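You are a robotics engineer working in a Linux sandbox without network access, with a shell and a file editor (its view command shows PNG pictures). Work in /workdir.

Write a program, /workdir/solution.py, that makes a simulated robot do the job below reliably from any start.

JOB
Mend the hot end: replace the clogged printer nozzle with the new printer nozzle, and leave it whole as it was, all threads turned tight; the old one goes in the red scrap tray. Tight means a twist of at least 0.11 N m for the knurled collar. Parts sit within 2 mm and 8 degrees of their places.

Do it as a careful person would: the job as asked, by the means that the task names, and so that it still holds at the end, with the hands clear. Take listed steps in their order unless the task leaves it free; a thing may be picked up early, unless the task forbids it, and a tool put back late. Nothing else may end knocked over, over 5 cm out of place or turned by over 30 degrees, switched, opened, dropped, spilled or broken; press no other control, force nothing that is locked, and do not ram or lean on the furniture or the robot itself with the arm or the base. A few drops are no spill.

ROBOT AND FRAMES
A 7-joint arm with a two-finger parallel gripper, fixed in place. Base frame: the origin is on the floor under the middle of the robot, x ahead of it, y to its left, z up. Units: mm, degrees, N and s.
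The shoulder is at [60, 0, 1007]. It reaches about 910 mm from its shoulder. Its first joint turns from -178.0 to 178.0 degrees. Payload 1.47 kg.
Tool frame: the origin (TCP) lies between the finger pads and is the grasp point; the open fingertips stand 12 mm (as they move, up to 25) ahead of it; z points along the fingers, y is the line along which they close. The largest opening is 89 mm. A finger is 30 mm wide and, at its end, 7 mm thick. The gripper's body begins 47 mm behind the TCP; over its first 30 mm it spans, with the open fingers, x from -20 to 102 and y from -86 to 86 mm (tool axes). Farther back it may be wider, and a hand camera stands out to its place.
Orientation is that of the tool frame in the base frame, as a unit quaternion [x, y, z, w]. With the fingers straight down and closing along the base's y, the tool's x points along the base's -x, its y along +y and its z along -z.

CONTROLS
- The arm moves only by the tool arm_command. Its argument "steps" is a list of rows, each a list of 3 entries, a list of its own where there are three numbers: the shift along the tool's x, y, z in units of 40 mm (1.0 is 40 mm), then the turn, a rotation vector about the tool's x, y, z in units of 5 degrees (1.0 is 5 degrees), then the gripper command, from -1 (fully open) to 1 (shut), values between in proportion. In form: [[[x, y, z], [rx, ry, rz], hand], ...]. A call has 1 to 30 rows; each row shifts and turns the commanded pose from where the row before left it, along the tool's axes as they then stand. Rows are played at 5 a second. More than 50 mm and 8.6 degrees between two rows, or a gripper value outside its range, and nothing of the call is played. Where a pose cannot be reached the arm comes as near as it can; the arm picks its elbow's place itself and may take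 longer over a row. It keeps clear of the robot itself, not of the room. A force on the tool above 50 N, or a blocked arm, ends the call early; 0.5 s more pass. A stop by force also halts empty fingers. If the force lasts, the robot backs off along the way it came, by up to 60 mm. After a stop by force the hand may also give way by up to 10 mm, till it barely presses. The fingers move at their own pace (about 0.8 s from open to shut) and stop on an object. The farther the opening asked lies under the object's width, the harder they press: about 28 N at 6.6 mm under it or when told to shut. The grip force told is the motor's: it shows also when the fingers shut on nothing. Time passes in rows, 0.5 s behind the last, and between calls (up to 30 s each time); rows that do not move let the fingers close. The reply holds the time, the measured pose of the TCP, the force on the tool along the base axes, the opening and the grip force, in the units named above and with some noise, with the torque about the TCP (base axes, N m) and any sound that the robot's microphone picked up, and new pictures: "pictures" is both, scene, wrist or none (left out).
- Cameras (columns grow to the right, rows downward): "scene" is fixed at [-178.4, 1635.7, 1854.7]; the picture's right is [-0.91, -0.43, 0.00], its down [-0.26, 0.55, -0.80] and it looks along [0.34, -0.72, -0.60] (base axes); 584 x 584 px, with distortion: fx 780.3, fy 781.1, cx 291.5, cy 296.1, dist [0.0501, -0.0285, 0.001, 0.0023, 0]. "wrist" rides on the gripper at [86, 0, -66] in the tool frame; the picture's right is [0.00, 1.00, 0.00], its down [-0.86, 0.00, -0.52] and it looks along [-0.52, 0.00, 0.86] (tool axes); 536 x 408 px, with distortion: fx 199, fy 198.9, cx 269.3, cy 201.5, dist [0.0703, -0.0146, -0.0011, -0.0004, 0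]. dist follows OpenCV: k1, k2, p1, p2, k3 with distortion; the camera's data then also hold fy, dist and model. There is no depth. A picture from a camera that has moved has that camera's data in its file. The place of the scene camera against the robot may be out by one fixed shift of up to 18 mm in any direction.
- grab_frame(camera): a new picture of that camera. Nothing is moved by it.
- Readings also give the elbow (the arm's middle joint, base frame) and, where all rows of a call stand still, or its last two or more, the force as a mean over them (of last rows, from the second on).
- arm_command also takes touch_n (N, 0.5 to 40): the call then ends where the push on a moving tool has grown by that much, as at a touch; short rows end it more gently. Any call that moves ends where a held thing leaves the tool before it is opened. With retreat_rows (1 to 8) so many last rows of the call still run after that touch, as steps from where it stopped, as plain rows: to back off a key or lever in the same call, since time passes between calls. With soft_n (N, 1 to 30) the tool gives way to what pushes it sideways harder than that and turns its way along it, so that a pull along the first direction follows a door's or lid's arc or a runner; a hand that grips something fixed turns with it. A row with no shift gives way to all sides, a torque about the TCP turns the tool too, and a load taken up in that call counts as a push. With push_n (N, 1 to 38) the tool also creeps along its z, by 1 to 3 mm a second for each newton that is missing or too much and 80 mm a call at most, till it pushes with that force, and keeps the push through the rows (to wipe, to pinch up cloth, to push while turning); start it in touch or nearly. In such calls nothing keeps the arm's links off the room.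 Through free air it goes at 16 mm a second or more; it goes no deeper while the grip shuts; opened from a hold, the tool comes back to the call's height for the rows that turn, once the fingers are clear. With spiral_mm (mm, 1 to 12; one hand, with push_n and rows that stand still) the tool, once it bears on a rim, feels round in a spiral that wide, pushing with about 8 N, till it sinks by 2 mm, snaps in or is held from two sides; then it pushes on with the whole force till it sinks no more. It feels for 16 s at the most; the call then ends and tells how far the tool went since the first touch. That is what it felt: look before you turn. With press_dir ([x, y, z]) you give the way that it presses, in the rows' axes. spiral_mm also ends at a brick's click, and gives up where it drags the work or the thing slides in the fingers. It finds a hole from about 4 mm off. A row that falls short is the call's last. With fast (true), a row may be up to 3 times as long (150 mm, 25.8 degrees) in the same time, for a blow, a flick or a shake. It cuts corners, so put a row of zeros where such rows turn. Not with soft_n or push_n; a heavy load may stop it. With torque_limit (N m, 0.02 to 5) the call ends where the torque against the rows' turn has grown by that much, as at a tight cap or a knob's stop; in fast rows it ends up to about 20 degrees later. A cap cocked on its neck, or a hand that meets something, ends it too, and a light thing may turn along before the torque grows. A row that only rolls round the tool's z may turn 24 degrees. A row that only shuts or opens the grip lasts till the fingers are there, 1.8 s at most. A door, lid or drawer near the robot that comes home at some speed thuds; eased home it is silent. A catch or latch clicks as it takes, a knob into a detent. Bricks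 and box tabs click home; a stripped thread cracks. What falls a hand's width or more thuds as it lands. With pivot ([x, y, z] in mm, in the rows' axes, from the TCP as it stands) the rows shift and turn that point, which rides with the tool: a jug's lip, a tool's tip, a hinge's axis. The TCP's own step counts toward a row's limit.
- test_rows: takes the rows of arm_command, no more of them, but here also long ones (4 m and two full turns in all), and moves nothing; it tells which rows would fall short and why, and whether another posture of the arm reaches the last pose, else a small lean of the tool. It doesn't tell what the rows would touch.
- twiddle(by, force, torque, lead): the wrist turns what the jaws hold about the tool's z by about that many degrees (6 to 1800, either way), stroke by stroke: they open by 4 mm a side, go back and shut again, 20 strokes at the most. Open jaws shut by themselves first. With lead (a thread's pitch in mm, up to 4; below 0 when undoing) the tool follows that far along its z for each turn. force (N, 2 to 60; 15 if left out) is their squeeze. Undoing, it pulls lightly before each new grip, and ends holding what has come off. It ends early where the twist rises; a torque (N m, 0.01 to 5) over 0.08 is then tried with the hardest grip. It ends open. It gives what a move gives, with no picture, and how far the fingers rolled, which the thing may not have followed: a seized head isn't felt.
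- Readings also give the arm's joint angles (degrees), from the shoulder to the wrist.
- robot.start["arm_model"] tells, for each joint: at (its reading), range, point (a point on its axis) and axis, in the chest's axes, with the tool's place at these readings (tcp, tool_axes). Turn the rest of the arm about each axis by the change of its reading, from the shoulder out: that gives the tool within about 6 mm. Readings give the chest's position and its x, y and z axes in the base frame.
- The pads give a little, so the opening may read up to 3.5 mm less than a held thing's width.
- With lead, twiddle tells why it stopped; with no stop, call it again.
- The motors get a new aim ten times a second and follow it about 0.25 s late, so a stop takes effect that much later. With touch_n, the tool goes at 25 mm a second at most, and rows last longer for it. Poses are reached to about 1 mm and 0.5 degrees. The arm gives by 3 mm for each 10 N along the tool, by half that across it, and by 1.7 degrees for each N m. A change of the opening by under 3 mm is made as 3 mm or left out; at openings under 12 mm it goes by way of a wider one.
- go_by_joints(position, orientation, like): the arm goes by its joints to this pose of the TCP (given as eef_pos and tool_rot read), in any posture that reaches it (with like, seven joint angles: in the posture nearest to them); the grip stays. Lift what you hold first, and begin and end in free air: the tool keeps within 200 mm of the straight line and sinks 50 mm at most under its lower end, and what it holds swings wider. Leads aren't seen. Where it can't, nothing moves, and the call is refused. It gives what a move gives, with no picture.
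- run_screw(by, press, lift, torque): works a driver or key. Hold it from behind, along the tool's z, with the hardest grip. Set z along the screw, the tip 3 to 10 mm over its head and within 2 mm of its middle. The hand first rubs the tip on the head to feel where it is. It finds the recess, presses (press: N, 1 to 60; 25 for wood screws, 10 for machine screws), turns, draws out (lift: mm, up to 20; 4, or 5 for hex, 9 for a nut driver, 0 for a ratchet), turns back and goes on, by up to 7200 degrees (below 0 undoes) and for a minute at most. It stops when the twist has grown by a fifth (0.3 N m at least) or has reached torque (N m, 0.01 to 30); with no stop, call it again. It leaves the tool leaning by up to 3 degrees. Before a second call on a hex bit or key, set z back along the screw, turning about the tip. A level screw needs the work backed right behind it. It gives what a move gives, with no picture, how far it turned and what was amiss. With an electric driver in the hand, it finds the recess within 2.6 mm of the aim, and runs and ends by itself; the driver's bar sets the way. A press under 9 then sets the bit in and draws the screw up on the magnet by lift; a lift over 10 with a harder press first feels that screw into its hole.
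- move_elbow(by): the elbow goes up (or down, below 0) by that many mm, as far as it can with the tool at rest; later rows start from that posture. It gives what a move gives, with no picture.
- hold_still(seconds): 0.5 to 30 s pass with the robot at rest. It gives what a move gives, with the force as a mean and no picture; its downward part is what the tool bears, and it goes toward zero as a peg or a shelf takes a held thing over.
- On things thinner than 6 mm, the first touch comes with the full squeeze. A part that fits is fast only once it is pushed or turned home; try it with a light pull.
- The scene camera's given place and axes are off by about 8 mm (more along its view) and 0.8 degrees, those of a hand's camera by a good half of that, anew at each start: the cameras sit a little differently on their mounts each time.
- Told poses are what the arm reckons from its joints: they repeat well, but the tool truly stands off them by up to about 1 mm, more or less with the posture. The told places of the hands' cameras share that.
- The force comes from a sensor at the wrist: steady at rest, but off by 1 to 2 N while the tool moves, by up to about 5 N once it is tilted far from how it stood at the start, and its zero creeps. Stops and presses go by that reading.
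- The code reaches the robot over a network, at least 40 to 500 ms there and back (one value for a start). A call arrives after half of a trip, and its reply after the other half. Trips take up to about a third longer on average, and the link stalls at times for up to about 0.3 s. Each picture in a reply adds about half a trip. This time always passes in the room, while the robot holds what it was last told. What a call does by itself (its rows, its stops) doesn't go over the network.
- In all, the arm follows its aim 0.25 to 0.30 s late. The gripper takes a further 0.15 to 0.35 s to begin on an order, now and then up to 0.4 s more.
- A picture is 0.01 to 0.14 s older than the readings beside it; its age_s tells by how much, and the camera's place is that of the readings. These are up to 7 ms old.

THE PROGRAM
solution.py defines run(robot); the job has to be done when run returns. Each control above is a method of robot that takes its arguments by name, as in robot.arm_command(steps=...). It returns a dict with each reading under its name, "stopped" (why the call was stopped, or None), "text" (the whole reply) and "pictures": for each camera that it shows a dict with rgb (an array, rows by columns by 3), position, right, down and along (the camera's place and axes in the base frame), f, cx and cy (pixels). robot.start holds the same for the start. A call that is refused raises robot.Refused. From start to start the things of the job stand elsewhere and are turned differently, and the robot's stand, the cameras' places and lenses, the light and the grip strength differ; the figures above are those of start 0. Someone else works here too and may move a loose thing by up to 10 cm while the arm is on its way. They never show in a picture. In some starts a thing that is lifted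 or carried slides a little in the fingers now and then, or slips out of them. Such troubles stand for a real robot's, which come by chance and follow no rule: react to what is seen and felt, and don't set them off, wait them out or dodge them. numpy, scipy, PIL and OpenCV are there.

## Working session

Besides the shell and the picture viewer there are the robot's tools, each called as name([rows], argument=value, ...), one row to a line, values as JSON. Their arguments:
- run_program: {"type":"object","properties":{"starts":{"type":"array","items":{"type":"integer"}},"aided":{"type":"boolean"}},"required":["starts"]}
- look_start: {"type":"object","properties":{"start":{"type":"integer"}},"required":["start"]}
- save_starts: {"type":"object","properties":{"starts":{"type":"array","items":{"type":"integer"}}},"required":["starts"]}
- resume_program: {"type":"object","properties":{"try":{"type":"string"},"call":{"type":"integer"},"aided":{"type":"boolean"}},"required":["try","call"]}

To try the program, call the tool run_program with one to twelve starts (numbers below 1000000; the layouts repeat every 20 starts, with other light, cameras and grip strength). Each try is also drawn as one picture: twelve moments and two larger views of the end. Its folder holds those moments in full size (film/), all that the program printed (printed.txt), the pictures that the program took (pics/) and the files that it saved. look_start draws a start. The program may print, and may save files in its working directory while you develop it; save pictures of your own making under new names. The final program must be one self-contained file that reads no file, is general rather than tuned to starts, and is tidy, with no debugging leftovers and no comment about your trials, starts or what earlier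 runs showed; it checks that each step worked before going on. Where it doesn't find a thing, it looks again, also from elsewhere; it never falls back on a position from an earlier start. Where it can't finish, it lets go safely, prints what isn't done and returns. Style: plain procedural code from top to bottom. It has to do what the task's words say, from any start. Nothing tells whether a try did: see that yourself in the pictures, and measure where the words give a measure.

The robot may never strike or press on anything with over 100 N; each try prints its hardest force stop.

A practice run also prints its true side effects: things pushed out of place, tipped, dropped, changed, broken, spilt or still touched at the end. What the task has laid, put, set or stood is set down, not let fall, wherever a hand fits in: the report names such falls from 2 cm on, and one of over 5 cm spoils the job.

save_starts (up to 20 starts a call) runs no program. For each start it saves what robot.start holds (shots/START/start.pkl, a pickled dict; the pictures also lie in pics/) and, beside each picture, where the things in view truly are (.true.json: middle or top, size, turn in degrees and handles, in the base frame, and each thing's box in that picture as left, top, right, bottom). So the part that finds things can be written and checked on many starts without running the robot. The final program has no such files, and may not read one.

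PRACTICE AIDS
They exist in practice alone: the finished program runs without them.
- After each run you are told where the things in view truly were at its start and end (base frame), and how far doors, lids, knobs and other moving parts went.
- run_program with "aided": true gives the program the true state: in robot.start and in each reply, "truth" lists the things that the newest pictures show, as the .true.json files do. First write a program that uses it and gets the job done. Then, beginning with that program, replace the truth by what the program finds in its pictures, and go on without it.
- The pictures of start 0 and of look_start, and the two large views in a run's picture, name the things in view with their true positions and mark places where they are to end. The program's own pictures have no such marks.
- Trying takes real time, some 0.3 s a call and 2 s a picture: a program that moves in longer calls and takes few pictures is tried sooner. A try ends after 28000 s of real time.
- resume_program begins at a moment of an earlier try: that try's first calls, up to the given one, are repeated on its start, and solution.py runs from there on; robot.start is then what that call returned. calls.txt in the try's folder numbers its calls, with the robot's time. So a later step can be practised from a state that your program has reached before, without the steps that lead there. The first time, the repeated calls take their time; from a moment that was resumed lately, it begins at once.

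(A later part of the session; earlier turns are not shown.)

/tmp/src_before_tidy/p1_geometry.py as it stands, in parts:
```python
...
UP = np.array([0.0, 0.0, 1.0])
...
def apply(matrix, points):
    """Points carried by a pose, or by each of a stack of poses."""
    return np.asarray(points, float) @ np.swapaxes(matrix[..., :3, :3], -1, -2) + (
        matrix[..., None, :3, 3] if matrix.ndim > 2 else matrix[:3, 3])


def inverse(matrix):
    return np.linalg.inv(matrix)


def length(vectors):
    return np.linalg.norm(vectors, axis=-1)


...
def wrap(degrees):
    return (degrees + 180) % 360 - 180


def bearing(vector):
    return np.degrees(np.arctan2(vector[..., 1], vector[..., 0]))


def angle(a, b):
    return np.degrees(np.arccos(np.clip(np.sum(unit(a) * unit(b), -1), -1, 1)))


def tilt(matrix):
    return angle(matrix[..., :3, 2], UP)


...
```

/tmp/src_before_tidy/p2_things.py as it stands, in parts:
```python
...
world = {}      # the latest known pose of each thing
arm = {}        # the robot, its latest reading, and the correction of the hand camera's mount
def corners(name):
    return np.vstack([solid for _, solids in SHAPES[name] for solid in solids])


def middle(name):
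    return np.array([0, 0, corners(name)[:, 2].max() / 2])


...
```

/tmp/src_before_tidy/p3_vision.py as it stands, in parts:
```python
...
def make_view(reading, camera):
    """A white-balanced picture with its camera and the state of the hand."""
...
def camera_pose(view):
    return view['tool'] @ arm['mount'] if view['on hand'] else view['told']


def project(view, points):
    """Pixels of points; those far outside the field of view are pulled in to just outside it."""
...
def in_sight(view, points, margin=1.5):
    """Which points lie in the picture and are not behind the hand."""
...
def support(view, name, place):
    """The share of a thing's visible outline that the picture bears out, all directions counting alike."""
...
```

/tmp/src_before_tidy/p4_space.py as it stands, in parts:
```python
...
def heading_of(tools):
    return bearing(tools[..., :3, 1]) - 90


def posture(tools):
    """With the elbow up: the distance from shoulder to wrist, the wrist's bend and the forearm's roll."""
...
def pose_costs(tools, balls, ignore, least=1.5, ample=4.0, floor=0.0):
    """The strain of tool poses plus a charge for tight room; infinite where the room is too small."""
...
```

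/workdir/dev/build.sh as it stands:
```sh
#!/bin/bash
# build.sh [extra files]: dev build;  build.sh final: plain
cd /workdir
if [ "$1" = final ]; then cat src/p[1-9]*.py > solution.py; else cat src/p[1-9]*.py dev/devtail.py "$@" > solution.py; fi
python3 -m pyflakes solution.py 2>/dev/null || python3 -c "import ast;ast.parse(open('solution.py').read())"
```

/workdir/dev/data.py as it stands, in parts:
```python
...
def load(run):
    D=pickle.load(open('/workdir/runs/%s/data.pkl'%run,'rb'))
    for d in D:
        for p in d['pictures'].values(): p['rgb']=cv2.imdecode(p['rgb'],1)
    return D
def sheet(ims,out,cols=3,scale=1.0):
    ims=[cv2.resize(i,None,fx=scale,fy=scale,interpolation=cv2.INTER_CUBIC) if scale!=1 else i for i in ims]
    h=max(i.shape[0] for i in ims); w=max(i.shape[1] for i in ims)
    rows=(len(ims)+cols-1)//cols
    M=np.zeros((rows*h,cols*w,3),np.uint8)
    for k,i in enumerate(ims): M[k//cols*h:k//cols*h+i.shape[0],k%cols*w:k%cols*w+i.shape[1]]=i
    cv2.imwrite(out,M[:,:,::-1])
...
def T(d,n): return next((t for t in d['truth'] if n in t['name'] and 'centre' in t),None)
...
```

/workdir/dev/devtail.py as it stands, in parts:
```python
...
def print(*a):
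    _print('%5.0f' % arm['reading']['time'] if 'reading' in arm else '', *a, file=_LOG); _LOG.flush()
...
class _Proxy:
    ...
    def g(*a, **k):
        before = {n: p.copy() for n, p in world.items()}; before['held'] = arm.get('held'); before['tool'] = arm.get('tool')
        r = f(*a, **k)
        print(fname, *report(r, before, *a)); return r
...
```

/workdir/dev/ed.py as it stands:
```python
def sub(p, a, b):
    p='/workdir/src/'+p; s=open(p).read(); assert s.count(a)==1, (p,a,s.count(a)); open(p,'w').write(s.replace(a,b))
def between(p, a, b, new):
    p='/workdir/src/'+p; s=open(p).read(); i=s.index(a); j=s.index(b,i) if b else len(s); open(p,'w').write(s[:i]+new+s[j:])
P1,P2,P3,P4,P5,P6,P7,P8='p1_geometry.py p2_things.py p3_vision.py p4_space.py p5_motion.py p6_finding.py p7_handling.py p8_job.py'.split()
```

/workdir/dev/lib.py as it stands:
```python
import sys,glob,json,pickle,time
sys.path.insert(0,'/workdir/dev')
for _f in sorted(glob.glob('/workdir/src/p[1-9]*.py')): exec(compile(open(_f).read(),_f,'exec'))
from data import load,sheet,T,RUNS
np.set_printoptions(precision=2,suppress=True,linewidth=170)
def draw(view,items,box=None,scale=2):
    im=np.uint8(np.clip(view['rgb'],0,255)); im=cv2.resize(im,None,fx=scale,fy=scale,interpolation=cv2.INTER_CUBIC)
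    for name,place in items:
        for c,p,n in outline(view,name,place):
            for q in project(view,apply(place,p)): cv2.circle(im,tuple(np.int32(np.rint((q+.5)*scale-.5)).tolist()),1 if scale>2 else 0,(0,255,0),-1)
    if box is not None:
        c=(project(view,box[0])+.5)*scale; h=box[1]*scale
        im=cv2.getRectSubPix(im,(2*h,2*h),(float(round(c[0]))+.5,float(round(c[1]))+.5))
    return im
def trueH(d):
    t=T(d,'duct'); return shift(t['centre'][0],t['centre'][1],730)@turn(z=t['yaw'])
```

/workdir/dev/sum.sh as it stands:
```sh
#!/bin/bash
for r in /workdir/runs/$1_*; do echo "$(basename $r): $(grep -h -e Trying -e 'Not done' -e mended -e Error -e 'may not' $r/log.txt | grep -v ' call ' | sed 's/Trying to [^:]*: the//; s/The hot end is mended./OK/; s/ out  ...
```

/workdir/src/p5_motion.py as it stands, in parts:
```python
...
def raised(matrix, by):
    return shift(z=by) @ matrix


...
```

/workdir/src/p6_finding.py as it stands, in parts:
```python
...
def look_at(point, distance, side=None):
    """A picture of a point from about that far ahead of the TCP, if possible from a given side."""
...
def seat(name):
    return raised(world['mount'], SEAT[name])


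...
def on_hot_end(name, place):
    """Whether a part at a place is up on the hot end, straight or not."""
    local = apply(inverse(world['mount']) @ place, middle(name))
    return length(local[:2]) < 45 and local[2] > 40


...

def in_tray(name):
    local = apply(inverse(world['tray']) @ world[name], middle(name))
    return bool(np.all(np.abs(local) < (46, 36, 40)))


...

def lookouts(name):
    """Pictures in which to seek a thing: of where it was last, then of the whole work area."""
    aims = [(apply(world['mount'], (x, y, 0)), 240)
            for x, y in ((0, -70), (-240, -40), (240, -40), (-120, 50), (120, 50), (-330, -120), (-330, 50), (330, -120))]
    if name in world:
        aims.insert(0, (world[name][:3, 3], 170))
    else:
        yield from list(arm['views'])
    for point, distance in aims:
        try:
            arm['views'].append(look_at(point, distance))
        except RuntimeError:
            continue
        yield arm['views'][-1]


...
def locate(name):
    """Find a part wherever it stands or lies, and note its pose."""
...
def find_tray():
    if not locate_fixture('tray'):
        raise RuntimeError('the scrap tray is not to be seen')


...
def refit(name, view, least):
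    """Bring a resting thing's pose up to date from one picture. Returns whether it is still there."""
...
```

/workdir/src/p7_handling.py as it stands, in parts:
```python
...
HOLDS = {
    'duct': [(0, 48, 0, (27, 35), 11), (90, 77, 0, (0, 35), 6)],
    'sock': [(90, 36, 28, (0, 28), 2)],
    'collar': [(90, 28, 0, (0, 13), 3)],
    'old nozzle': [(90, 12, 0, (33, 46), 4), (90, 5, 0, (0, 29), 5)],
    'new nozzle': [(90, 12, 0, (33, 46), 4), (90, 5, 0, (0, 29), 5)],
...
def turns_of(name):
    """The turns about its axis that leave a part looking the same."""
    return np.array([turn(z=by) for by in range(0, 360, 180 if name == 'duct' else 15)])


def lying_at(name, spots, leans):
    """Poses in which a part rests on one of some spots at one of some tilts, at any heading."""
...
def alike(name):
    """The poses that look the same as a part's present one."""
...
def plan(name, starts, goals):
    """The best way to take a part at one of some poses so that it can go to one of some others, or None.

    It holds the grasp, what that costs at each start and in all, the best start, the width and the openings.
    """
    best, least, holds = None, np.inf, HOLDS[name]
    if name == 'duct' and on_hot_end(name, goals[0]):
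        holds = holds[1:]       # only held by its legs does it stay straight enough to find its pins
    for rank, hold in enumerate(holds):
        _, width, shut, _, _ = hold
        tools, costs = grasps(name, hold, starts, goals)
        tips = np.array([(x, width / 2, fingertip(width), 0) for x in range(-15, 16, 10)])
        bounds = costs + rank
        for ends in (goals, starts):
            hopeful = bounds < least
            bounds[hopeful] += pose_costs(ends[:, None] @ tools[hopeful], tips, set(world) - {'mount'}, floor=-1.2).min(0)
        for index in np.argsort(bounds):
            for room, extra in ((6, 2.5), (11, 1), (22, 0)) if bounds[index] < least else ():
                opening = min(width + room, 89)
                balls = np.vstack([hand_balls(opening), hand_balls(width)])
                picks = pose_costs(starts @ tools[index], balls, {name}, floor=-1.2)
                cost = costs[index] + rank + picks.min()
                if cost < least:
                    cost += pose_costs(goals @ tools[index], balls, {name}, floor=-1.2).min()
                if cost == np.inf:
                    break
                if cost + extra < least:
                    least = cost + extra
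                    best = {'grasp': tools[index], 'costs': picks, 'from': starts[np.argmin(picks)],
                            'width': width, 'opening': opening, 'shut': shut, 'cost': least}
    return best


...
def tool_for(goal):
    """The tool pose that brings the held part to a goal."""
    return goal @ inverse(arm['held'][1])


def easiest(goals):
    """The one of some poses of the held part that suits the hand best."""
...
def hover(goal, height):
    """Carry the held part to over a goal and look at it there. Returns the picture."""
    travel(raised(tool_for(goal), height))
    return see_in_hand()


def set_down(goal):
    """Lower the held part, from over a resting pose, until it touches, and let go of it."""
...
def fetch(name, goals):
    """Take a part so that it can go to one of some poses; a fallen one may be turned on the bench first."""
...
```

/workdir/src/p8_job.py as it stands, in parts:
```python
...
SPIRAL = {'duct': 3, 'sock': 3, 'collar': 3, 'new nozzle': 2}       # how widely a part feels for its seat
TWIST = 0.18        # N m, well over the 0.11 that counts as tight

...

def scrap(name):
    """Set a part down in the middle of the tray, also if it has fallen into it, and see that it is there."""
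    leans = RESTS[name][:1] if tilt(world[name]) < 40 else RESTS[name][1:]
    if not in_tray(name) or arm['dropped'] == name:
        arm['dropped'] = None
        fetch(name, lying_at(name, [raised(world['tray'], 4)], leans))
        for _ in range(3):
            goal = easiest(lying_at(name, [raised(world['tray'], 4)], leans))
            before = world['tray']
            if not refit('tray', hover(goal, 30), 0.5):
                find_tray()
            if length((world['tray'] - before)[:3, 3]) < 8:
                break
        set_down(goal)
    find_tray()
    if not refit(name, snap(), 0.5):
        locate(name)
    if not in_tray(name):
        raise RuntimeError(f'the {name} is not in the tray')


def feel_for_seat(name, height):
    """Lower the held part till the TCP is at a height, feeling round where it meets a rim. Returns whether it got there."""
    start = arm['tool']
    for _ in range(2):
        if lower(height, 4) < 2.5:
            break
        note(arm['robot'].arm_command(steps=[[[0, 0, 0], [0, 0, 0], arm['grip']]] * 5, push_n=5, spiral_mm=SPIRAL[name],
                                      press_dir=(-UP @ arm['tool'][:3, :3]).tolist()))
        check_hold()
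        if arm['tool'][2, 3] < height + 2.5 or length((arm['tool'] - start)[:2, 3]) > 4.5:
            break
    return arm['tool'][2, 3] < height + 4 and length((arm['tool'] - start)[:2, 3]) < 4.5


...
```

```bash
cd /workdir; for r in runs/042_*; do [ $(grep -c 'heard:.*snap' $r/log.txt) = 2 ] && echo $r && grep -B4 -A4 "heard: \(snap\|pop\)" $r/log.txt | sed 's/drive<drive</drive</' | cut -c1-170 | head -40; done
```

```text
runs/042_start65
   75 take duct 0.0 tilt 0 lean 0.0 [-0.   0.  42.9] 70
   75   call 42 drive<travel<reach_round<take 17  [ -0.3  -0.3 117.6] F [0.07, -0.07, 0.05] gap 88.8 0.0 
   80   call 43 set_gap<reach_round<take<take 1  [  0.1   0.6 117.6] F [0.07, 0.09, 0.05] gap 70.0 0.0 
   82   call 44 drive<move<reach_round<take 9 {'touch_n': 4} [ 0.1 -0.7 93. ] F [0.13, 0.19, 0.02] gap 70.0 0.1 
   84   call 45 set_gap<take<take<fetch 1  [ 0.4 -0.6 93.1] F [1.75, 0.86, -0.03] gap 47.5 27.5 heard: pop
   86   call 46 drive<lift_off<take<take 3  [ 0.5 -0.2 93.4] F [5.16, 2.8, -2.68] gap 47.5 27.9 heard: snap
   87   call 47 drive<lift_off<take<take 3  [ 0.5 -0.2 93.3] F [7.1, 4.2, -7.44] gap 47.5 27.3 
   89   call 48 drive<lift_off<take<take 3  [ 0.5 -0.2 93.5] F [10.87, 6.75, -14.8] gap 47.5 28.5 
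   90   call 49 drive<lift_off<take<take 3  [ -0.6  -1.1 110.5] F [-0.03, 0.0, 0.12] gap 47.5 27.6 heard: pop
   91   call 50 drive<move<lift_off<take 7  [ -0.2  -0.4 137.7] F [0.16, -0.1, -0.18] gap 47.5 27.8 
   93   call 52 drive<travel<hover<put_down 16  [-130.1  -50.7   58.1] F [0.26, 0.03, -0.29] gap 47.5 27.4 
   97   call 53 snap<snap<see_in_hand<g 1  [-130.1  -50.6   58.3] F [0.06, 0.02, -0.01] gap 47.5 27.9 
   98   pic 13 see_in_hand<g
--
  505   call 189 drive<press_on<carry_out<run 3  [ -0.4   0.6 111.7] F [-1.17, -0.58, 9.07] gap 21.4 0.7 
  506   call 190 drive<press_on<carry_out<run 3  [ -0.4   0.6 111.6] F [-1.75, -0.12, 10.44] gap 21.4 1.1 
  508   call 191 drive<press_on<carry_out<run 3  [ -0.4   0.4 111.6] F [-1.15, -0.24, 12.55] gap 21.4 1.2 
  509   call 192 drive<press_on<carry_out<run 3  [ -0.4   0.4 111.5] F [-1.64, -0.65, 13.96] gap 21.4 1.4 
  510   call 193 drive<press_on<carry_out<run 3  [ -0.4  -0.3 110.4] F [-1.18, -0.1, 15.1] gap 21.4 1.0 heard: snap
  511   call 194 drive<move<press_on<carry_out 4  [ -0.1  -2.6 121. ] F [-0.09, 0.6, 0.52] gap 21.1 0.0 
  513   call 195 drive<move<press_on<carry_out 3  [ -0.6  -0.4 130.9] F [0.08, 0.6, 0.45] gap 21.1 0.1 
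  514   call 196 set_gap<press_on<carry_out<run 1  [ -0.2   0.2 131.3] F [0.11, 0.67, 0.37] gap 88.8 0.1 
  516   call 198 drive<travel<seen_on_axis<g 7  [ -0.6   0.3 135.1] F [0.1, 0.57, 0.48] gap 88.8 0.0 
```

```bash
cd /workdir/dev; cat > w8.py <<'E'
from lib import *
import os
for r in sorted(os.listdir('../runs')):
    if r[:3] not in ('039','042'): continue
    S=pickle.load(open('../runs/%s/states.pkl'%r,'rb'))
    for k in sorted(S):
        w,a=pickle.loads(S[k])
        if a['held'] and a['held'][0]=='old nozzle': break
    world.clear(); world.update(w); arm.update(a); arm['failed']=[]; world['old nozzle']=seat('old nozzle')
    line=r
    for lean in (98,80,65,50):
        t0=time.time()
        goals=lying_at('old nozzle',[raised(world['tray'],4)],(lean,))
        way=plan('old nozzle',alike('old nozzle'),goals)
        if way:
            arm['held']=('old nozzle',inverse(way['grasp']),12); arm['opening']=way['opening']; g=easiest(goals)
            line+=' | %d: c%.1f l%d/%d %s o%d'%(lean,way['cost'],180-tilt(way['from']@way['grasp']),180-tilt(tool_for(g)),np.round(way['grasp'][1:3,3]).astype(int),way['opening'])
        else: line+=' | %d none'%lean
    print(line)
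E
python3 w8.py
```

```text
039_start53 | 98: c11.3 l35/63 [-23  53] o34 | 80: c4.6 l20/59 [-17  57] o34 | 65: c2.6 l9/54 [-4 60] o34 | 50: c2.0 l9/39 [-4 60] o34
039_start54 | 98: c10.6 l35/63 [-23  53] o34 | 80: c4.6 l20/59 [-17  57] o34 | 65: c2.6 l9/54 [-4 60] o34 | 50: c2.0 l15/34 [-5 60] o34
039_start55 | 98: c10.8 l34/63 [-23  53] o34 | 80: c5.0 l19/59 [-17  57] o34 | 65: c2.9 l25/40 [-10  59] o34 | 50: c2.0 l9/40 [-4 60] o34
039_start56 | 98: c9.9 l30/68 [-21  54] o34 | 80: c5.1 l9/70 [-14  59] o34 | 65: c3.0 l24/40 [ 9 59] o34 | 50: c2.0 l10/39 [ 4 60] o34
039_start57 | 98: c10.9 l40/57 [-23  51] o34 | 80: c5.2 l19/59 [-17  57] o34 | 65: c2.9 l25/39 [-10  59] o34 | 50: c2.0 l9/40 [-4 60] o34
039_start58 | 98: c10.3 l30/68 [-21  54] o34 | 80: c5.3 l70/9 [18 57] o34 | 65: c2.9 l24/40 [10 59] o34 | 50: c2.0 l14/35 [ 5 60] o34
039_start59 | 98: c11.5 l40/57 [-23  51] o34 | 80: c5.8 l20/59 [-16  57] o34 | 65: c2.9 l19/45 [ 7 59] o34 | 50: c2.0 l5/45 [ 2 60] o34
039_start60 | 98: c12.2 l40/57 [-23  51] o34 | 80: c5.3 l70/9 [18 57] o34 | 65: c2.9 l25/39 [-10  59] o34 | 50: c2.0 l0/50 [ 0 60] o34
039_start61 | 98: c11.3 l34/63 [-23  53] o34 | 80: c4.6 l19/59 [-17  57] o34 | 65: c2.6 l9/54 [-4 60] o34 | 50: c2.0 l15/34 [-5 60] o34
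039_start62 | 98: c11.6 l34/63 [-23  53] o34 | 80: c5.1 l19/59 [-17  55] o34 | 65: c2.8 l9/54 [-4 60] o34 | 50: c2.1 l0/50 [ 0 60] o34
042_start63 | 98: c11.4 l30/68 [-21  54] o34 | 80: c5.4 l70/9 [18 57] o34 | 65: c3.0 l25/39 [-10  59] o34 | 50: c2.1 l5/45 [-2 60] o34
042_start64 | 98: c11.7 l34/63 [-23  53] o34 | 80: c4.7 l20/59 [-17  57] o34 | 65: c2.7 l9/54 [-4 60] o34 | 50: c2.0 l9/39 [-4 60] o34
042_start65 | 98: c11.0 l40/57 [-23  51] o34 | 80: c5.2 l70/9 [18 57] o34 | 65: c2.9 l19/45 [ 7 59] o34 | 50: c2.0 l9/40 [-4 60] o34
042_start66 | 98: c10.9 l40/57 [-23  51] o34 | 80: c5.9 l19/59 [-17  57] o34 | 65: c2.8 l19/45 [ 7 59] o34 | 50: c2.0 l0/50 [ 0 60] o34
042_start67 | 98: c11.1 l40/57 [-23  51] o34 | 80: c5.2 l20/59 [-17  57] o34 | 65: c2.9 l25/39 [-10  59] o34 | 50: c2.0 l15/35 [-5 60] o34
042_start68 | 98: c12.2 l40/57 [-23  51] o34 | 80: c5.3 l70/9 [18 57] o34 | 65: c2.9 l25/39 [-10  59] o34 | 50: c2.0 l9/39 [-4 60] o34
042_start69 | 98: c11.6 l34/63 [-23  53] o34 | 80: c4.7 l20/59 [-17  57] o34 | 65: c2.7 l9/54 [-4 60] o34 | 50: c2.0 l0/50 [ 0 60] o34
042_start70 | 98: c10.7 l35/63 [-23  53] o34 | 80: c4.7 l20/59 [-17  57] o34 | 65: c2.8 l15/49 [-5 60] o34 | 50: c2.0 l9/39 [-4 60] o34
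042_start71 | 98: c10.7 l34/63 [-23  53] o34 | 80: c4.7 l19/59 [-17  57] o34 | 65: c2.7 l9/54 [-4 60] o34 | 50: c2.0 l10/39 [ 4 60] o34
042_start72 | 98: c9.3 l30/68 [-21  54] o34 | 80: c5.0 l9/70 [-14  59] o34 | 65: c2.9 l19/44 [-7 59] o34 | 50: c2.0 l9/40 [-4 60] o34
```

```bash
cd /workdir/dev; cat > e_.py <<'E'
from ed import *
between(P8,"def scrap(name):","def feel_for_seat",'''def scrap(name):
    """Lay a part in the middle of the tray, also if it has fallen into it, and see that it is there."""
    if not in_tray(name) or arm['dropped'] == name:
        arm['dropped'] = None
        fetch(name, lying_at(name, [tray_floor()], LAID))
        for _ in range(3):
            goal, before = easiest(lying_at(name, [tray_floor()], LAID)), world['tray']
            if not refit('tray', hover(goal, 30), 0.5):
                find_tray()
            if length((world['tray'] - before)[:3, 3]) < 8:
                break
        set_down(goal)
    find_tray()
    if not seen_in_tray(name):
        locate(name)
    if not in_tray(name):
        raise RuntimeError(f'the {name} is not in the tray')


''')
sub(P8,"TWIST = 0.18 ","LAID = (65, 98)     # tilts at which a nozzle, let go of on the tray's floor, comes to lie\nTWIST = 0.18 ")
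sub(P6,"def in_tray(name):","""def tray_floor():
    return raised(world['tray'], 4)


def in_tray(name):""")
sub(P6,"def lookouts(name):","""def seen_in_tray(name):
    \"\"\"Look whether a part is in the tray, and note its pose if it is.\"\"\"
    found = candidates(name, [look_at(tray_floor()[:3, 3], 100)], (tray_floor(), (-46, 46), (-36, 36)), 3)
    if found and found[0][0] > 0.5:
        world[name] = found[0][1]
        return in_tray(name)
    return False


def lookouts(name):""")
E
python3 e_.py; cat >> devtail.py <<'E'
_cands = candidates
def candidates(name, views, area, count=10):
    r = _cands(name, views, area, count)
    if area[1] == (-46, 46): print('in tray', [(round(float(s), 2), round(tilt(p)), np.round(apply(inverse(area[0]) @ p, middle(name))).tolist()) for s, p in r[:2]])
    return r
E
./build.sh; cat > w9.py <<'E'
from lib import *
import os
out={'empty':[], 'lying':[], 'up':[]}
for r in sorted(os.listdir('../runs')):
    if r[:3] not in ('035','036'): continue
    for i,d in enumerate(load(r)):
        w=d['world']
        if 'tray' not in w or d['held']: continue
        arm['mount']=d['mount']; world.clear(); world.update(w); v=make_view(d,'wrist')
        if length(camera_pose(v)[:3,3]-w['tray'][:3,3])>290 or not in_sight(v,apply(w['tray'],corners('tray'))).all(): continue
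        t=T(d,'clogged'); inside=t and np.all(np.abs(apply(inverse(w['tray']),t['centre']))<(50,40,40))
        c=candidates('old nozzle',[v],(tray_floor(),(-46,46),(-36,36)),3)
        out['empty' if not inside else 'up' if t['tilt']<10 else 'lying'].append(round(float(c[0][0]),2) if c else 0)
for k,v in out.items(): print(k,len(v),sorted(v))
E
python3 w9.py
```

```text
empty 11 [0.0, 0.0, 0.0, 0.0, 0.0, 0.0, 0.0, 0.0, 0.0, 0.0, 0.01]
lying 26 [0.0, 0.0, 0.0, 0.34, 0.65, 0.65, 0.66, 0.66, 0.66, 0.66, 0.66, 0.66, 0.67, 0.67, 0.68, 0.69, 0.74, 0.75, 0.75, 0.75, 0.76, 0.79, 0.83, 0.87, 0.87, 0.88]
up 57 [0.43, 0.64, 0.64, 0.65, 0.66, 0.73, 0.74, 0.75, 0.75, 0.76, 0.79, 0.79, 0.82, 0.83, 0.84, 0.84, 0.84, 0.84, 0.84, 0.85, 0.86, 0.86, 0.86, 0.86, 0.86, 0.87, 0.87, 0.87, 0.87, 0.87, 0.88, 0.88, 0.89, 0.89, 0.89, 0.9, 0.9, 0.9, 0.91, 0.91, 0.91, 0.91, 0.91, 0.91, 0.92, 0.92, 0.93, 0.94, 0.94, 0.94, 0.94, 0.94, 0.95, 0.95, 0.96, 0.96, 1.0]
```

```bash
cd /workdir/dev; cat > w9.py <<'E'
from lib import *
import os
ims=[]
for r in sorted(os.listdir('../runs')):
    if r[:3] not in ('035','036'): continue
    for i,d in enumerate(load(r)):
        w=d['world']
        if 'tray' not in w or d['held']: continue
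        t=T(d,'clogged'); inside=t and np.all(np.abs(apply(inverse(w['tray']),t['centre']))<(50,40,40))
        if not inside or t['tilt']<10: continue
        arm['mount']=d['mount']; world.clear(); world.update(w); v=make_view(d,'wrist')
        if length(camera_pose(v)[:3,3]-w['tray'][:3,3])>290 or not in_sight(v,apply(w['tray'],corners('tray'))).all(): continue
        c=candidates('old nozzle',[v],(tray_floor(),(-46,46),(-36,36)),3)
        if not c or c[0][0]<0.66:
            print(r,i,d['tag'],[(round(float(s),2),round(support(v,'old nozzle',p),2)) for s,p in c[:2]], v['rgb'][tuple(np.int32(project(v,np.array(t['centre'])))[::-1])])
            ims.append(draw(v,[('old nozzle',c[0][1])] if c else [],box=(np.array(t['centre']),50),scale=3))
sheet(ims[:8],'m.png',4)
E
python3 w9.py
```

```text
035_start43 23 look_at<inspect [(0.0, np.float64(0.28)), (0.0, np.float64(0.49))] [88.63 56.12 60.72]
035_start43 39 look_at<lookouts [(0.65, np.float64(0.65)), (0.57, np.float64(0.57))] [143.56 121.   124.23]
035_start43 45 look_at<inspect [(0.66, np.float64(0.66)), (0.53, np.float64(0.53))] [102.31  97.23 102.4 ]
035_start43 58 look_at<lookouts [(0.66, np.float64(0.66)), (0.55, np.float64(0.55))] [145.62 127.   128.1 ]
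035_start43 61 look_at<lookouts [(0.66, np.float64(0.66)), (0.57, np.float64(0.57))] [185.71 170.   171.72]
035_start43 62 scrap<carry_out [(0.65, np.float64(0.65)), (0.53, np.float64(0.53))] [194.14 178.   178.39]
035_start43 63 reach_round<take [(0.34, np.float64(0.57)), (0.22, np.float64(0.63))] [194.14 194.   201.3 ]
036_start52 74 look_at<inspect [(0.66, np.float64(0.66)), (0.48, np.float64(0.48))] [260.2  241.46 229.34]
036_start52 75 look_at<inspect [(0.0, np.float64(0.34)), (0.0, np.float64(0.34))] [99.18 51.51 57.48]
036_start52 77 look_at<inspect [(0.0, np.float64(0.54)), (0.0, np.float64(0.55))] [91.33 61.61 64.74]
```

View /workdir/dev/m.png

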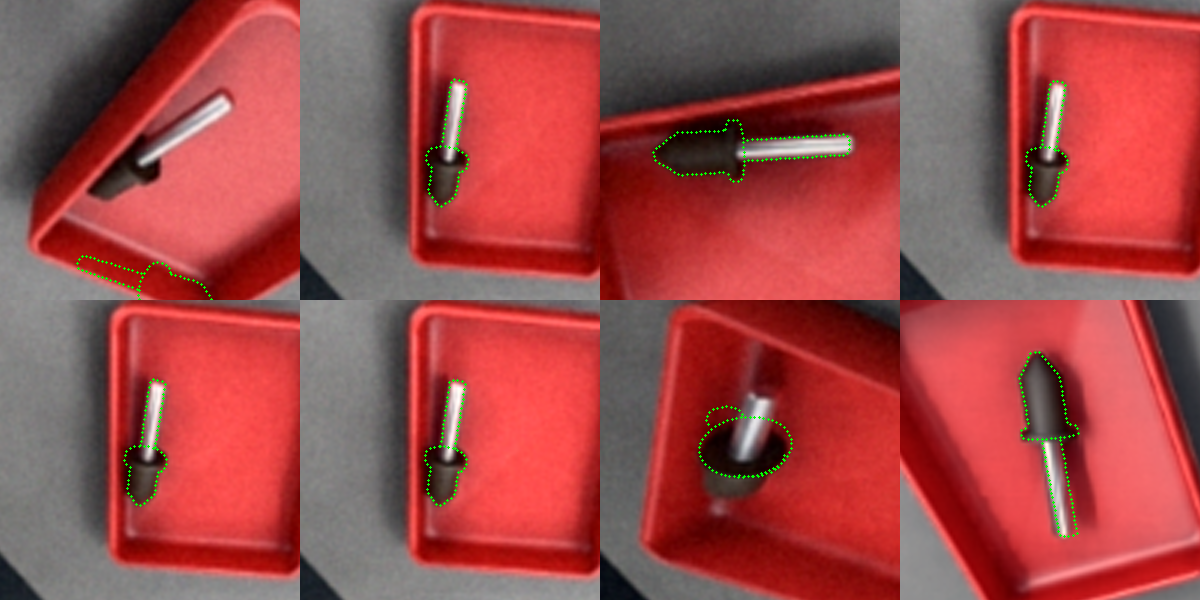

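```bash
cd /workdir/dev; cat > e_.py <<'E'
from ed import *
sub(P6,"[look_at(tray_floor()[:3, 3], 100)]","[look_at(tray_floor()[:3, 3], 100, UP)]")
sub(P6,"""    if found and found[0][0] > 0.5:
        world[name] = found[0][1]
        return in_tray(name)""","""    if found and found[0][0] > 0.35:
        world[name] = found[0][1]
        return in_tray(name)""")
E
python3 e_.py; ./build.sh
```

```text
(no output)
```

run_program(starts=[73,74,76,78,82,85])

```text
start 73: the program ran to its end; ended at 576 s after 212 calls; force stops 0; side effects: none; picture: runs/043_start73/film.png
truly, at the start (base frame, mm): new printer nozzle middle [177.0, 678.0, 756.0], turned 14.0 degrees; blue silicone sock middle [290.0, 573.0, 791.0], turned -45.0 degrees; orange cooling duct middle [290.0, 573.0, 798.0], turned -45.0 degrees; clogged printer nozzle middle [290.0, 573.0, 793.0], turned -45.0 degrees; red scrap tray top [449.0, 390.0, 734.0], turned -37.0 degrees; yellow axle pin middle [625.0, 96.0, 745.0], turned -45.0 degrees; red scrap tray middle [449.0, 390.0, 741.0], turned -37.0 degrees; yellow axle pin middle [658.0, 64.0, 745.0], turned -45.0 degrees; pin board middle [658.0, 63.0, 736.0], turned -45.0 degrees; skate bearing middle [687.0, 189.0, 750.0], turned -101.0 degrees
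truly, at the end (base frame, mm): new printer nozzle middle [290.0, 573.0, 793.0], turned 14.0 degrees; blue silicone sock middle [290.0, 573.0, 791.0], turned -42.0 degrees; orange cooling duct middle [290.0, 573.0, 798.0], turned -45.0 degrees; clogged printer nozzle middle [453.0, 389.0, 743.0], turned -147.0 degrees; red scrap tray top [449.0, 390.0, 734.0], turned -37.0 degrees; red scrap tray middle [449.0, 390.0, 741.0], turned -37.0 degrees; control unit leaflet middle [577.0, 598.0, 863.0], turned 135.0 degrees; skate bearing middle [687.0, 189.0, 750.0], turned -101.0 degrees; yellow axle pin middle [625.0, 96.0, 745.0], turned -45.0 degrees; skate bearing middle [720.0, 157.0, 750.0], turned -101.0 degrees; bearing stand middle [735.0, 141.0, 741.0], turned -45.0 degrees; yellow axle pin middle [658.0, 64.0, 745.0], turned -45.0 degrees; pin board middle [658.0, 63.0, 736.0], turned -45.0 degrees; skate bearing middle [752.0, 124.0, 750.0], turned -102.0 degrees; turntable leaflet middle [879.0, 292.0, 863.0], turned -45.0 degrees; yellow axle pin middle [690.0, 31.0, 745.0], turned -45.0 degrees

start 74: the program ran to its end; ended at 601 s after 217 calls; force stops 0; side effects: none; picture: runs/043_start74/film.png
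truly, at the start (base frame, mm): new printer nozzle middle [532.0, -394.0, 756.0], turned 125.0 degrees; blue silicone sock middle [350.0, -460.0, 791.0], turned 180.0 degrees; orange cooling duct middle [350.0, -460.0, 798.0], turned 180.0 degrees; clogged printer nozzle middle [350.0, -460.0, 793.0], turned 180.0 degrees; red scrap tray top [49.0, -423.0, 734.0], turned -169.0 degrees; red scrap tray middle [49.0, -423.0, 741.0], turned -169.0 degrees; control unit leaflet middle [165.0, -681.0, 863.0], turned 0.0 degrees
truly, at the end (base frame, mm): new printer nozzle middle [350.0, -460.0, 793.0], turned 125.0 degrees; blue silicone sock middle [350.0, -460.0, 791.0], turned -177.0 degrees; orange cooling duct middle [350.0, -460.0, 798.0], turned 180.0 degrees; clogged printer nozzle middle [44.0, -423.0, 743.0], turned 11.0 degrees; red scrap tray top [49.0, -423.0, 734.0], turned -169.0 degrees; red scrap tray middle [49.0, -423.0, 741.0], turned -169.0 degrees; skate bearing middle [-202.0, -470.0, 750.0], turned 124.0 degrees; yellow axle pin middle [-224.0, -360.0, 745.0], turned 180.0 degrees; skate bearing middle [-248.0, -470.0, 750.0], turned 124.0 degrees; bearing stand middle [-270.0, -470.0, 741.0], turned 180.0 degrees; yellow axle pin middle [-270.0, -360.0, 745.0], turned 180.0 degrees; pin board middle [-270.0, -360.0, 736.0], turned 180.0 degrees; control unit leaflet middle [165.0, -681.0, 863.0], turned 0.0 degrees; yellow axle pin middle [-316.0, -360.0, 745.0], turned 180.0 degrees; turntable leaflet middle [-265.0, -679.0, 863.0], turned 180.0 degrees

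start 76: the program ran to its end; ended at 587 s after 212 calls; force stops 0; side effects: none; picture: runs/043_start76/film.png
truly, at the start (base frame, mm): new printer nozzle middle [251.0, 478.0, 756.0], turned -169.0 degrees; blue silicone sock middle [410.0, 500.0, 791.0], turned -90.0 degrees; orange cooling duct middle [410.0, 500.0, 798.0], turned -90.0 degrees; clogged printer nozzle middle [410.0, 500.0, 793.0], turned -90.0 degrees; red scrap tray top [308.0, 294.0, 734.0], turned -120.0 degrees; red scrap tray middle [308.0, 294.0, 741.0], turned -120.0 degrees
truly, at the end (base frame, mm): new printer nozzle middle [410.0, 500.0, 793.0], turned -165.0 degrees; blue silicone sock middle [410.0, 500.0, 791.0], turned -89.0 degrees; orange cooling duct middle [410.0, 500.0, 798.0], turned 90.0 degrees; clogged printer nozzle middle [307.0, 295.0, 743.0], turned 157.0 degrees; red scrap tray top [308.0, 294.0, 734.0], turned -120.0 degrees; red scrap tray middle [308.0, 294.0, 741.0], turned -120.0 degrees; control unit leaflet middle [631.0, 315.0, 863.0], turned 90.0 degrees; pin board middle [310.0, -120.0, 736.0], turned -90.0 degrees

start 78: the program ran to its end; ended at 577 s after 229 calls; force stops 0; side effects: none; picture: runs/043_start78/film.png
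truly, at the start (base frame, mm): new printer nozzle middle [599.0, -28.0, 756.0], turned -157.0 degrees; blue silicone sock middle [608.0, -113.0, 791.0], turned -135.0 degrees; orange cooling duct middle [608.0, -113.0, 798.0], turned -135.0 degrees; clogged printer nozzle middle [608.0, -113.0, 793.0], turned -135.0 degrees; red scrap tray top [419.0, -168.0, 734.0], turned -170.0 degrees
truly, at the end (base frame, mm): new printer nozzle middle [608.0, -113.0, 793.0], turned -158.0 degrees; blue silicone sock middle [609.0, -112.0, 791.0], turned -143.0 degrees; orange cooling duct middle [608.0, -113.0, 798.0], turned -135.0 degrees; clogged printer nozzle middle [421.0, -168.0, 743.0], turned -17.0 degrees; red scrap tray top [419.0, -168.0, 734.0], turned -170.0 degrees; red scrap tray middle [419.0, -168.0, 741.0], turned -170.0 degrees; control unit leaflet middle [634.0, -400.0, 863.0], turned 45.0 degrees

start 82: the program ran to its end; ended at 546 s after 209 calls; force stops 0; side effects: none; picture: runs/043_start82/film.png
truly, at the start (base frame, mm): new printer nozzle middle [36.0, 774.0, 756.0], turned -121.0 degrees; blue silicone sock middle [43.0, 679.0, 791.0], turned -45.0 degrees; orange cooling duct middle [43.0, 679.0, 798.0], turned -45.0 degrees; clogged printer nozzle middle [43.0, 679.0, 793.0], turned -45.0 degrees; red scrap tray top [214.0, 480.0, 734.0], turned -43.0 degrees; red scrap tray middle [214.0, 480.0, 741.0], turned -43.0 degrees
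truly, at the end (base frame, mm): new printer nozzle middle [42.0, 679.0, 793.0], turned -106.0 degrees; blue silicone sock middle [42.0, 679.0, 791.0], turned -43.0 degrees; orange cooling duct middle [43.0, 679.0, 798.0], turned -45.0 degrees; clogged printer nozzle middle [216.0, 476.0, 743.0], turned -136.0 degrees; red scrap tray top [214.0, 480.0, 734.0], turned -43.0 degrees; red scrap tray middle [214.0, 480.0, 741.0], turned -43.0 degrees; control unit leaflet middle [330.0, 704.0, 863.0], turned 135.0 degrees; bearing stand middle [488.0, 247.0, 741.0], turned -45.0 degrees; pin board middle [410.0, 170.0, 736.0], turned -45.0 degrees; turntable leaflet middle [632.0, 398.0, 863.0], turned -45.0 degrees; stepper driver middle [548.0, 737.0, 749.0], turned 135.0 degrees; stepper driver middle [517.0, 769.0, 749.0], turned 135.0 degrees; stepper driver middle [486.0, 800.0, 749.0], turned 135.0 degrees

start 85: the program ran to its end; ended at 577 s after 218 calls; force stops 0; side effects: none; picture: runs/043_start85/film.png
truly, at the start (base frame, mm): new printer nozzle middle [576.0, 496.0, 756.0], turned 75.0 degrees; blue silicone sock middle [573.0, 361.0, 791.0], turned -45.0 degrees; orange cooling duct middle [573.0, 361.0, 798.0], turned -45.0 degrees; clogged printer nozzle middle [573.0, 361.0, 793.0], turned -45.0 degrees; red scrap tray top [689.0, 210.0, 734.0], turned -76.0 degrees; red scrap tray middle [689.0, 210.0, 741.0], turned -76.0 degrees; nozzle stand middle [396.0, 551.0, 748.0], turned -45.0 degrees
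truly, at the end (base frame, mm): new printer nozzle middle [573.0, 361.0, 793.0], turned 138.0 degrees; blue silicone sock middle [573.0, 360.0, 791.0], turned -42.0 degrees; orange cooling duct middle [573.0, 361.0, 798.0], turned -45.0 degrees; clogged printer nozzle middle [675.0, 207.0, 742.0], turned -160.0 degrees; red scrap tray top [689.0, 210.0, 734.0], turned -76.0 degrees; red scrap tray middle [689.0, 210.0, 741.0], turned -76.0 degrees; control unit leaflet middle [860.0, 386.0, 863.0], turned 135.0 degrees; nozzle stand middle [396.0, 551.0, 748.0], turned -45.0 degrees; stepper driver middle [985.0, 512.0, 749.0], turned 135.0 degrees; hot end leaflet middle [586.0, 686.0, 850.0], turned -45.0 degrees; stepper driver middle [1016.0, 481.0, 749.0], turned 135.0 degrees
```

```bash
cd /workdir; dev/sum.sh 043; grep -h -e "old nozzle" -e "in tray" -e "refit tray" runs/043_*/log.txt | grep -v call | cut -c1-130
```

```text
043_start73:  570 OK;
043_start74:  595 OK;
043_start76:  581 OK;
043_start78:  435 sock is not where it was.; 571 OK;
043_start82:  541 OK;
043_start85:  571 OK;
  256 take old nozzle 2.64 tilt 0 lean 10.0 [-0.  -3.6 60.1] 34
  278 see_in_hand old nozzle 0.84 [0. 0. 0.] 0
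  278 refit tray True 0.79 [0.  1.7 0.3]
  296 in tray [(0.63, 78, [-3.0, 1.0, 8.0]), (0.59, 135, [-10.0, 1.0, 19.0])]
  570 in tray [(0.59, 135, [-10.0, 1.0, 19.0]), (0.59, 78, [-3.0, 1.0, 8.0])]
  280 take old nozzle 2.64 tilt 0 lean 10.0 [-0.  -3.6 60.1] 34
  300 see_in_hand old nozzle 0.69 [0. 0. 0.] 0
  300 refit tray True 0.91 [ 0.9 -1.1  0.3]
  318 in tray [(0.73, 78, [-4.0, 2.0, 8.0]), (0.61, 58, [-3.0, 2.0, 16.0])]
  595 in tray [(0.71, 78, [-4.0, 2.0, 8.0]), (0.62, 98, [-5.0, 2.0, 9.0])]
  256 take old nozzle 3.0 tilt 0 lean 25.0 [ 0.   9.3 59.4] 34
  282 see_in_hand old nozzle 0.91 [0. 0. 0.] 0
  282 refit tray True 0.75 [-0.6  0.  -0.1]
  301 in tray [(0.68, 78, [0.0, 1.0, 8.0]), (0.58, 98, [0.0, 1.0, 9.0])]
  581 in tray [(0.66, 78, [-0.0, 1.0, 8.0]), (0.56, 98, [-0.0, 1.0, 9.0])]
  243 take old nozzle 2.93 tilt 0 lean 25.0 [ 0.  10.2 58.9] 34
  265 see_in_hand old nozzle 0.72 [0. 0. 0.] 0
  265 refit tray True 0.7 [-0.1  0.7 -0.1]
  281 in tray [(0.58, 135, [9.0, 3.0, 19.0]), (0.49, 118, [5.0, 2.0, 14.0])]
  571 in tray [(0.52, 135, [10.0, 3.0, 19.0]), (0.51, 58, [3.0, 2.0, 16.0])]
  238 take old nozzle 2.85 tilt 0 lean 10.0 [-0.  -3.6 60.1] 34
  262 see_in_hand old nozzle 0.65 [0. 0. 0.] 0
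  262 refit tray True 0.82 [-0.8  1.1  0.3]
  278 in tray [(0.7, 78, [-4.0, 2.0, 8.0]), (0.6, 98, [-5.0, 2.0, 9.0])]
  541 in tray [(0.72, 78, [-4.0, 2.0, 8.0]), (0.64, 98, [-5.0, 2.0, 9.0])]
  251 take old nozzle 2.92 tilt 0 lean 25.0 [ -0.  -10.2  58.9] 34
  272 see_in_hand old nozzle 0.72 [0. 0. 0.] 0
  272 refit tray True 0.77 [-0.4  0.1  0.3]
  289 in tray [(0.62, 78, [-0.0, 15.0, 8.0]), (0.55, 98, [0.0, 15.0, 9.0])]
  571 in tray [(0.6, 78, [-0.0, 15.0, 8.0]), (0.57, 98, [0.0, 15.0, 9.0])]
```

```bash
cd /workdir/dev; cat > w10.py <<'E'
from lib import *
ims=[]
for s in (73,74,78,85):
    D=load('043_start%d'%s); d=D[-1]; arm['mount']=d['mount']; world.clear(); world.update(d['world']); v=make_view(d,'wrist')
    ims.append(draw(v,[('old nozzle',world['old nozzle'])],box=(world['tray'][:3,3],66),scale=3))
sheet(ims,'m.png',4)
E
python3 w10.py
```

```text
(no output)
```

View /workdir/dev/m.png

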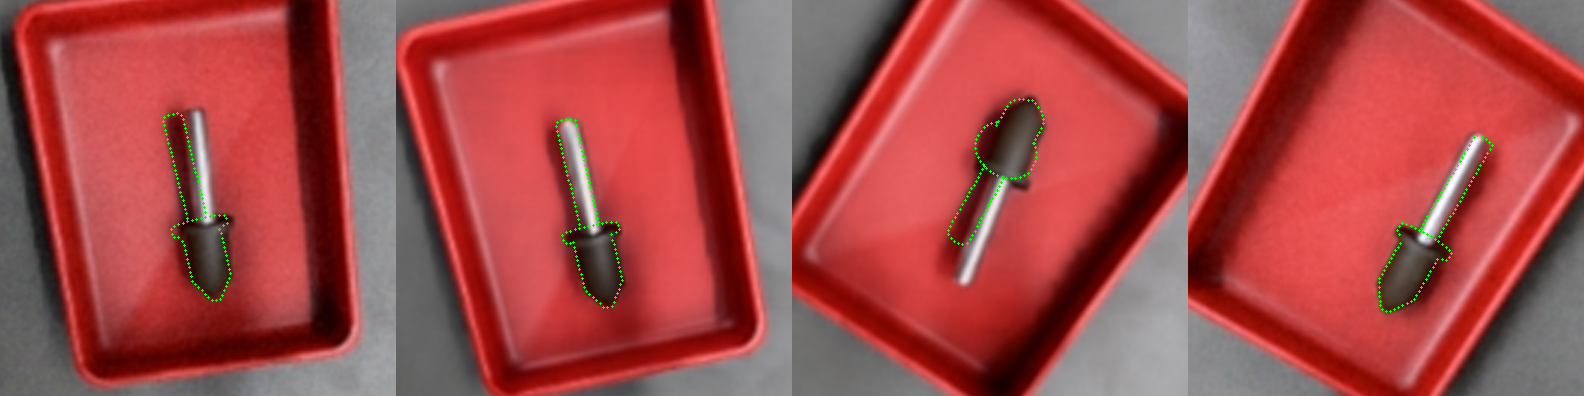

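```bash
cd /workdir/dev; cat > w11.py <<'E'
from lib import *
import os
for r in sorted(os.listdir('../runs')):
    if r[:3] not in ('039','042'): continue
    S=pickle.load(open('../runs/%s/states.pkl'%r,'rb')); out=[]; prev=None; last=None
    for k in sorted(S):
        w,a=pickle.loads(S[k]); h=a['held'] and a['held'][0]
        if 'mount' not in w: continue
        hd=round(float(wrap(heading_of(a['tool'])-bearing(w['mount'][:3,0]))))
        if h!=prev and 'duct' in (h,prev): out.append(hd)
        prev=h
    print(r,out,round(float(wrap(a['heading']-bearing(w['mount'][:3,0])))))
E
python3 w11.py
```

```text
039_start53 [0, 0, -89, -90] 0
039_start54 [0, 0, -90, -89] 0
039_start55 [0, 0, -90, -90] 0
039_start56 [0, 0, 90, -90] 0
039_start57 [0, 0, -92, -90] 0
039_start58 [0, 0, -89, -89] 0
039_start59 [0, 0, -88, -90] 0
039_start60 [0, -3, -90, -90] 0
039_start61 [0, 0, -90, -90] 0
039_start62 [0, 0, -90, -97] 0
042_start63 [0, 0, -90, -90] 0
042_start64 [0, 0, -90, -90] 0
042_start65 [-180, 180, -90, -90] -180
042_start66 [0, 0, -90, -90] 0
042_start67 [0, 0, -90, -91] 0
042_start68 [0, 0, -90, -94] 0
042_start69 [0, 0, -85, -90] 0
042_start70 [0, 0, -90, -90] 0
042_start71 [0, 0, -90, -90] 0
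042_start72 [180, 180, -90, -90] -180
```

```bash
cd /workdir/dev; cat > e_.py <<'E'
from ed import *
sub(P7,"""    best, least, holds = None, np.inf, HOLDS[name]
    if name == 'duct' and on_hot_end(name, goals[0]):
        holds = holds[1:]       # only held by its legs does it stay straight enough to find its pins
    for rank, hold in enumerate(holds):
""","""    best, least = None, np.inf
    # The duct goes back the same way round, and held by its legs, so that it stays straight and finds its pins.
    duct_goes_on = name == 'duct' and on_hot_end(name, goals[0])
    for rank, hold in enumerate(HOLDS[name][1:] if duct_goes_on else HOLDS[name]):
""")
sub(P7,"""                    cost += pose_costs(goals @ tools[index], balls, {name}, floor=-1.2).min()
""","""                    puts = pose_costs(goals @ tools[index], balls, {name}, floor=-1.2)
                    picks += 2.0 * duct_goes_on * (starts[:, :3, 0] @ goals[np.argmin(puts), :3, 0] < 0)
                    cost = costs[index] + rank + picks.min() + puts.min()
""")
E
python3 e_.py; cat > w12.py <<'E'
from lib import *
import os
for r in sorted(os.listdir('../runs')):
    if r[:3] not in ('039','042'): continue
    S=pickle.load(open('../runs/%s/states.pkl'%r,'rb'))
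    for k in sorted(S)[::-1]:
        w,a=pickle.loads(S[k])
        if a['held'] and a['held'][0]=='sock': break
    world.clear(); world.update(w); arm.update(a); arm['failed']=[]; world['sock']=seat('sock'); name='duct'
    goals=raised(seat(name),1)@turns_of(name); way=plan(name,alike(name),goals)
    arm['held']=(name,inverse(way['grasp']),77); arm['opening']=way['opening']; g=easiest(goals); t=way['from']@way['grasp']
    print(r,round(way['cost'],2),np.round(way['costs'],1),'turn',round(angle(g[:3,0],way['from'][:3,0])),'lean',round(180-tilt(t)),np.round(apply(inverse(w['mount']),way['from'][:3,3])), np.round(posture(t)))
E
python3 w12.py
```

```text
039_start53 1.08 [3.9 0.4] turn 0 lean 0 [   0. -121.   -0.] [432.  34.   0.]
039_start54 1.37 [inf 0.7] turn 0 lean 0 [130. -50.  -0.] [365.  28.   0.]
039_start55 1.02 [3.2 0.4] turn 0 lean 0 [-130.  -30.   -0.] [525.  44.   0.]
039_start56 1.02 [2.4 0.4] turn 0 lean 0 [ -50. -120.   -0.] [520.  44.   0.]
039_start57 1.39 [inf 0.7] turn 2 lean 0 [134. -49.  -0.] [365.  28.   0.]
039_start58 1.02 [3.1 0.4] turn 0 lean 0 [-130.  -40.   -0.] [537.  46.   0.]
039_start59 1.02 [2.5 0.4] turn 0 lean 0 [-131.  -50.   -0.] [534.  45.   0.]
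039_start60 1.37 [3.8 0.7] turn 0 lean 0 [131. -50.  -0.] [365.  28.   0.]
039_start61 1.02 [inf 0.4] turn 0 lean 0 [130. -50.  -0.] [452.  36.   0.]
039_start62 1.03 [3.3 0.4] turn 0 lean 0 [130. -50.  -0.] [476.  38.   0.]
042_start63 1.02 [2.9 0.4] turn 0 lean 0 [-130.  -50.   -0.] [480.  39.   0.]
042_start64 1.03 [3.3 0.4] turn 0 lean 0 [   0. -120.   -0.] [441.  35.   0.]
042_start65 1.02 [0.4 inf] turn 0 lean 0 [-130.  -50.   -0.] [494.  40.   0.]
042_start66 1.02 [2.7 0.4] turn 0 lean 0 [-130.  -40.   -0.] [495.  40.   0.]
042_start67 1.5 [3.5 0.8] turn 0 lean 0 [   1. -121.   -0.] [334.  25.   0.]
042_start68 1.37 [3.8 0.7] turn 0 lean 0 [130. -50.  -0.] [366.  28.   0.]
042_start69 1.18 [4.  0.5] turn 0 lean 0 [129. -30.  -0.] [409.  32.   0.]
042_start70 1.47 [inf 0.8] turn 0 lean 0 [130. -50.  -0.] [341.  26.   0.]
042_start71 1.02 [2.8 0.4] turn 0 lean 0 [-130.  -50.   -0.] [519.  43.   0.]
042_start72 1.02 [0.4 inf] turn 0 lean 0 [130. -50.  -0.] [481.  39.   0.]
```

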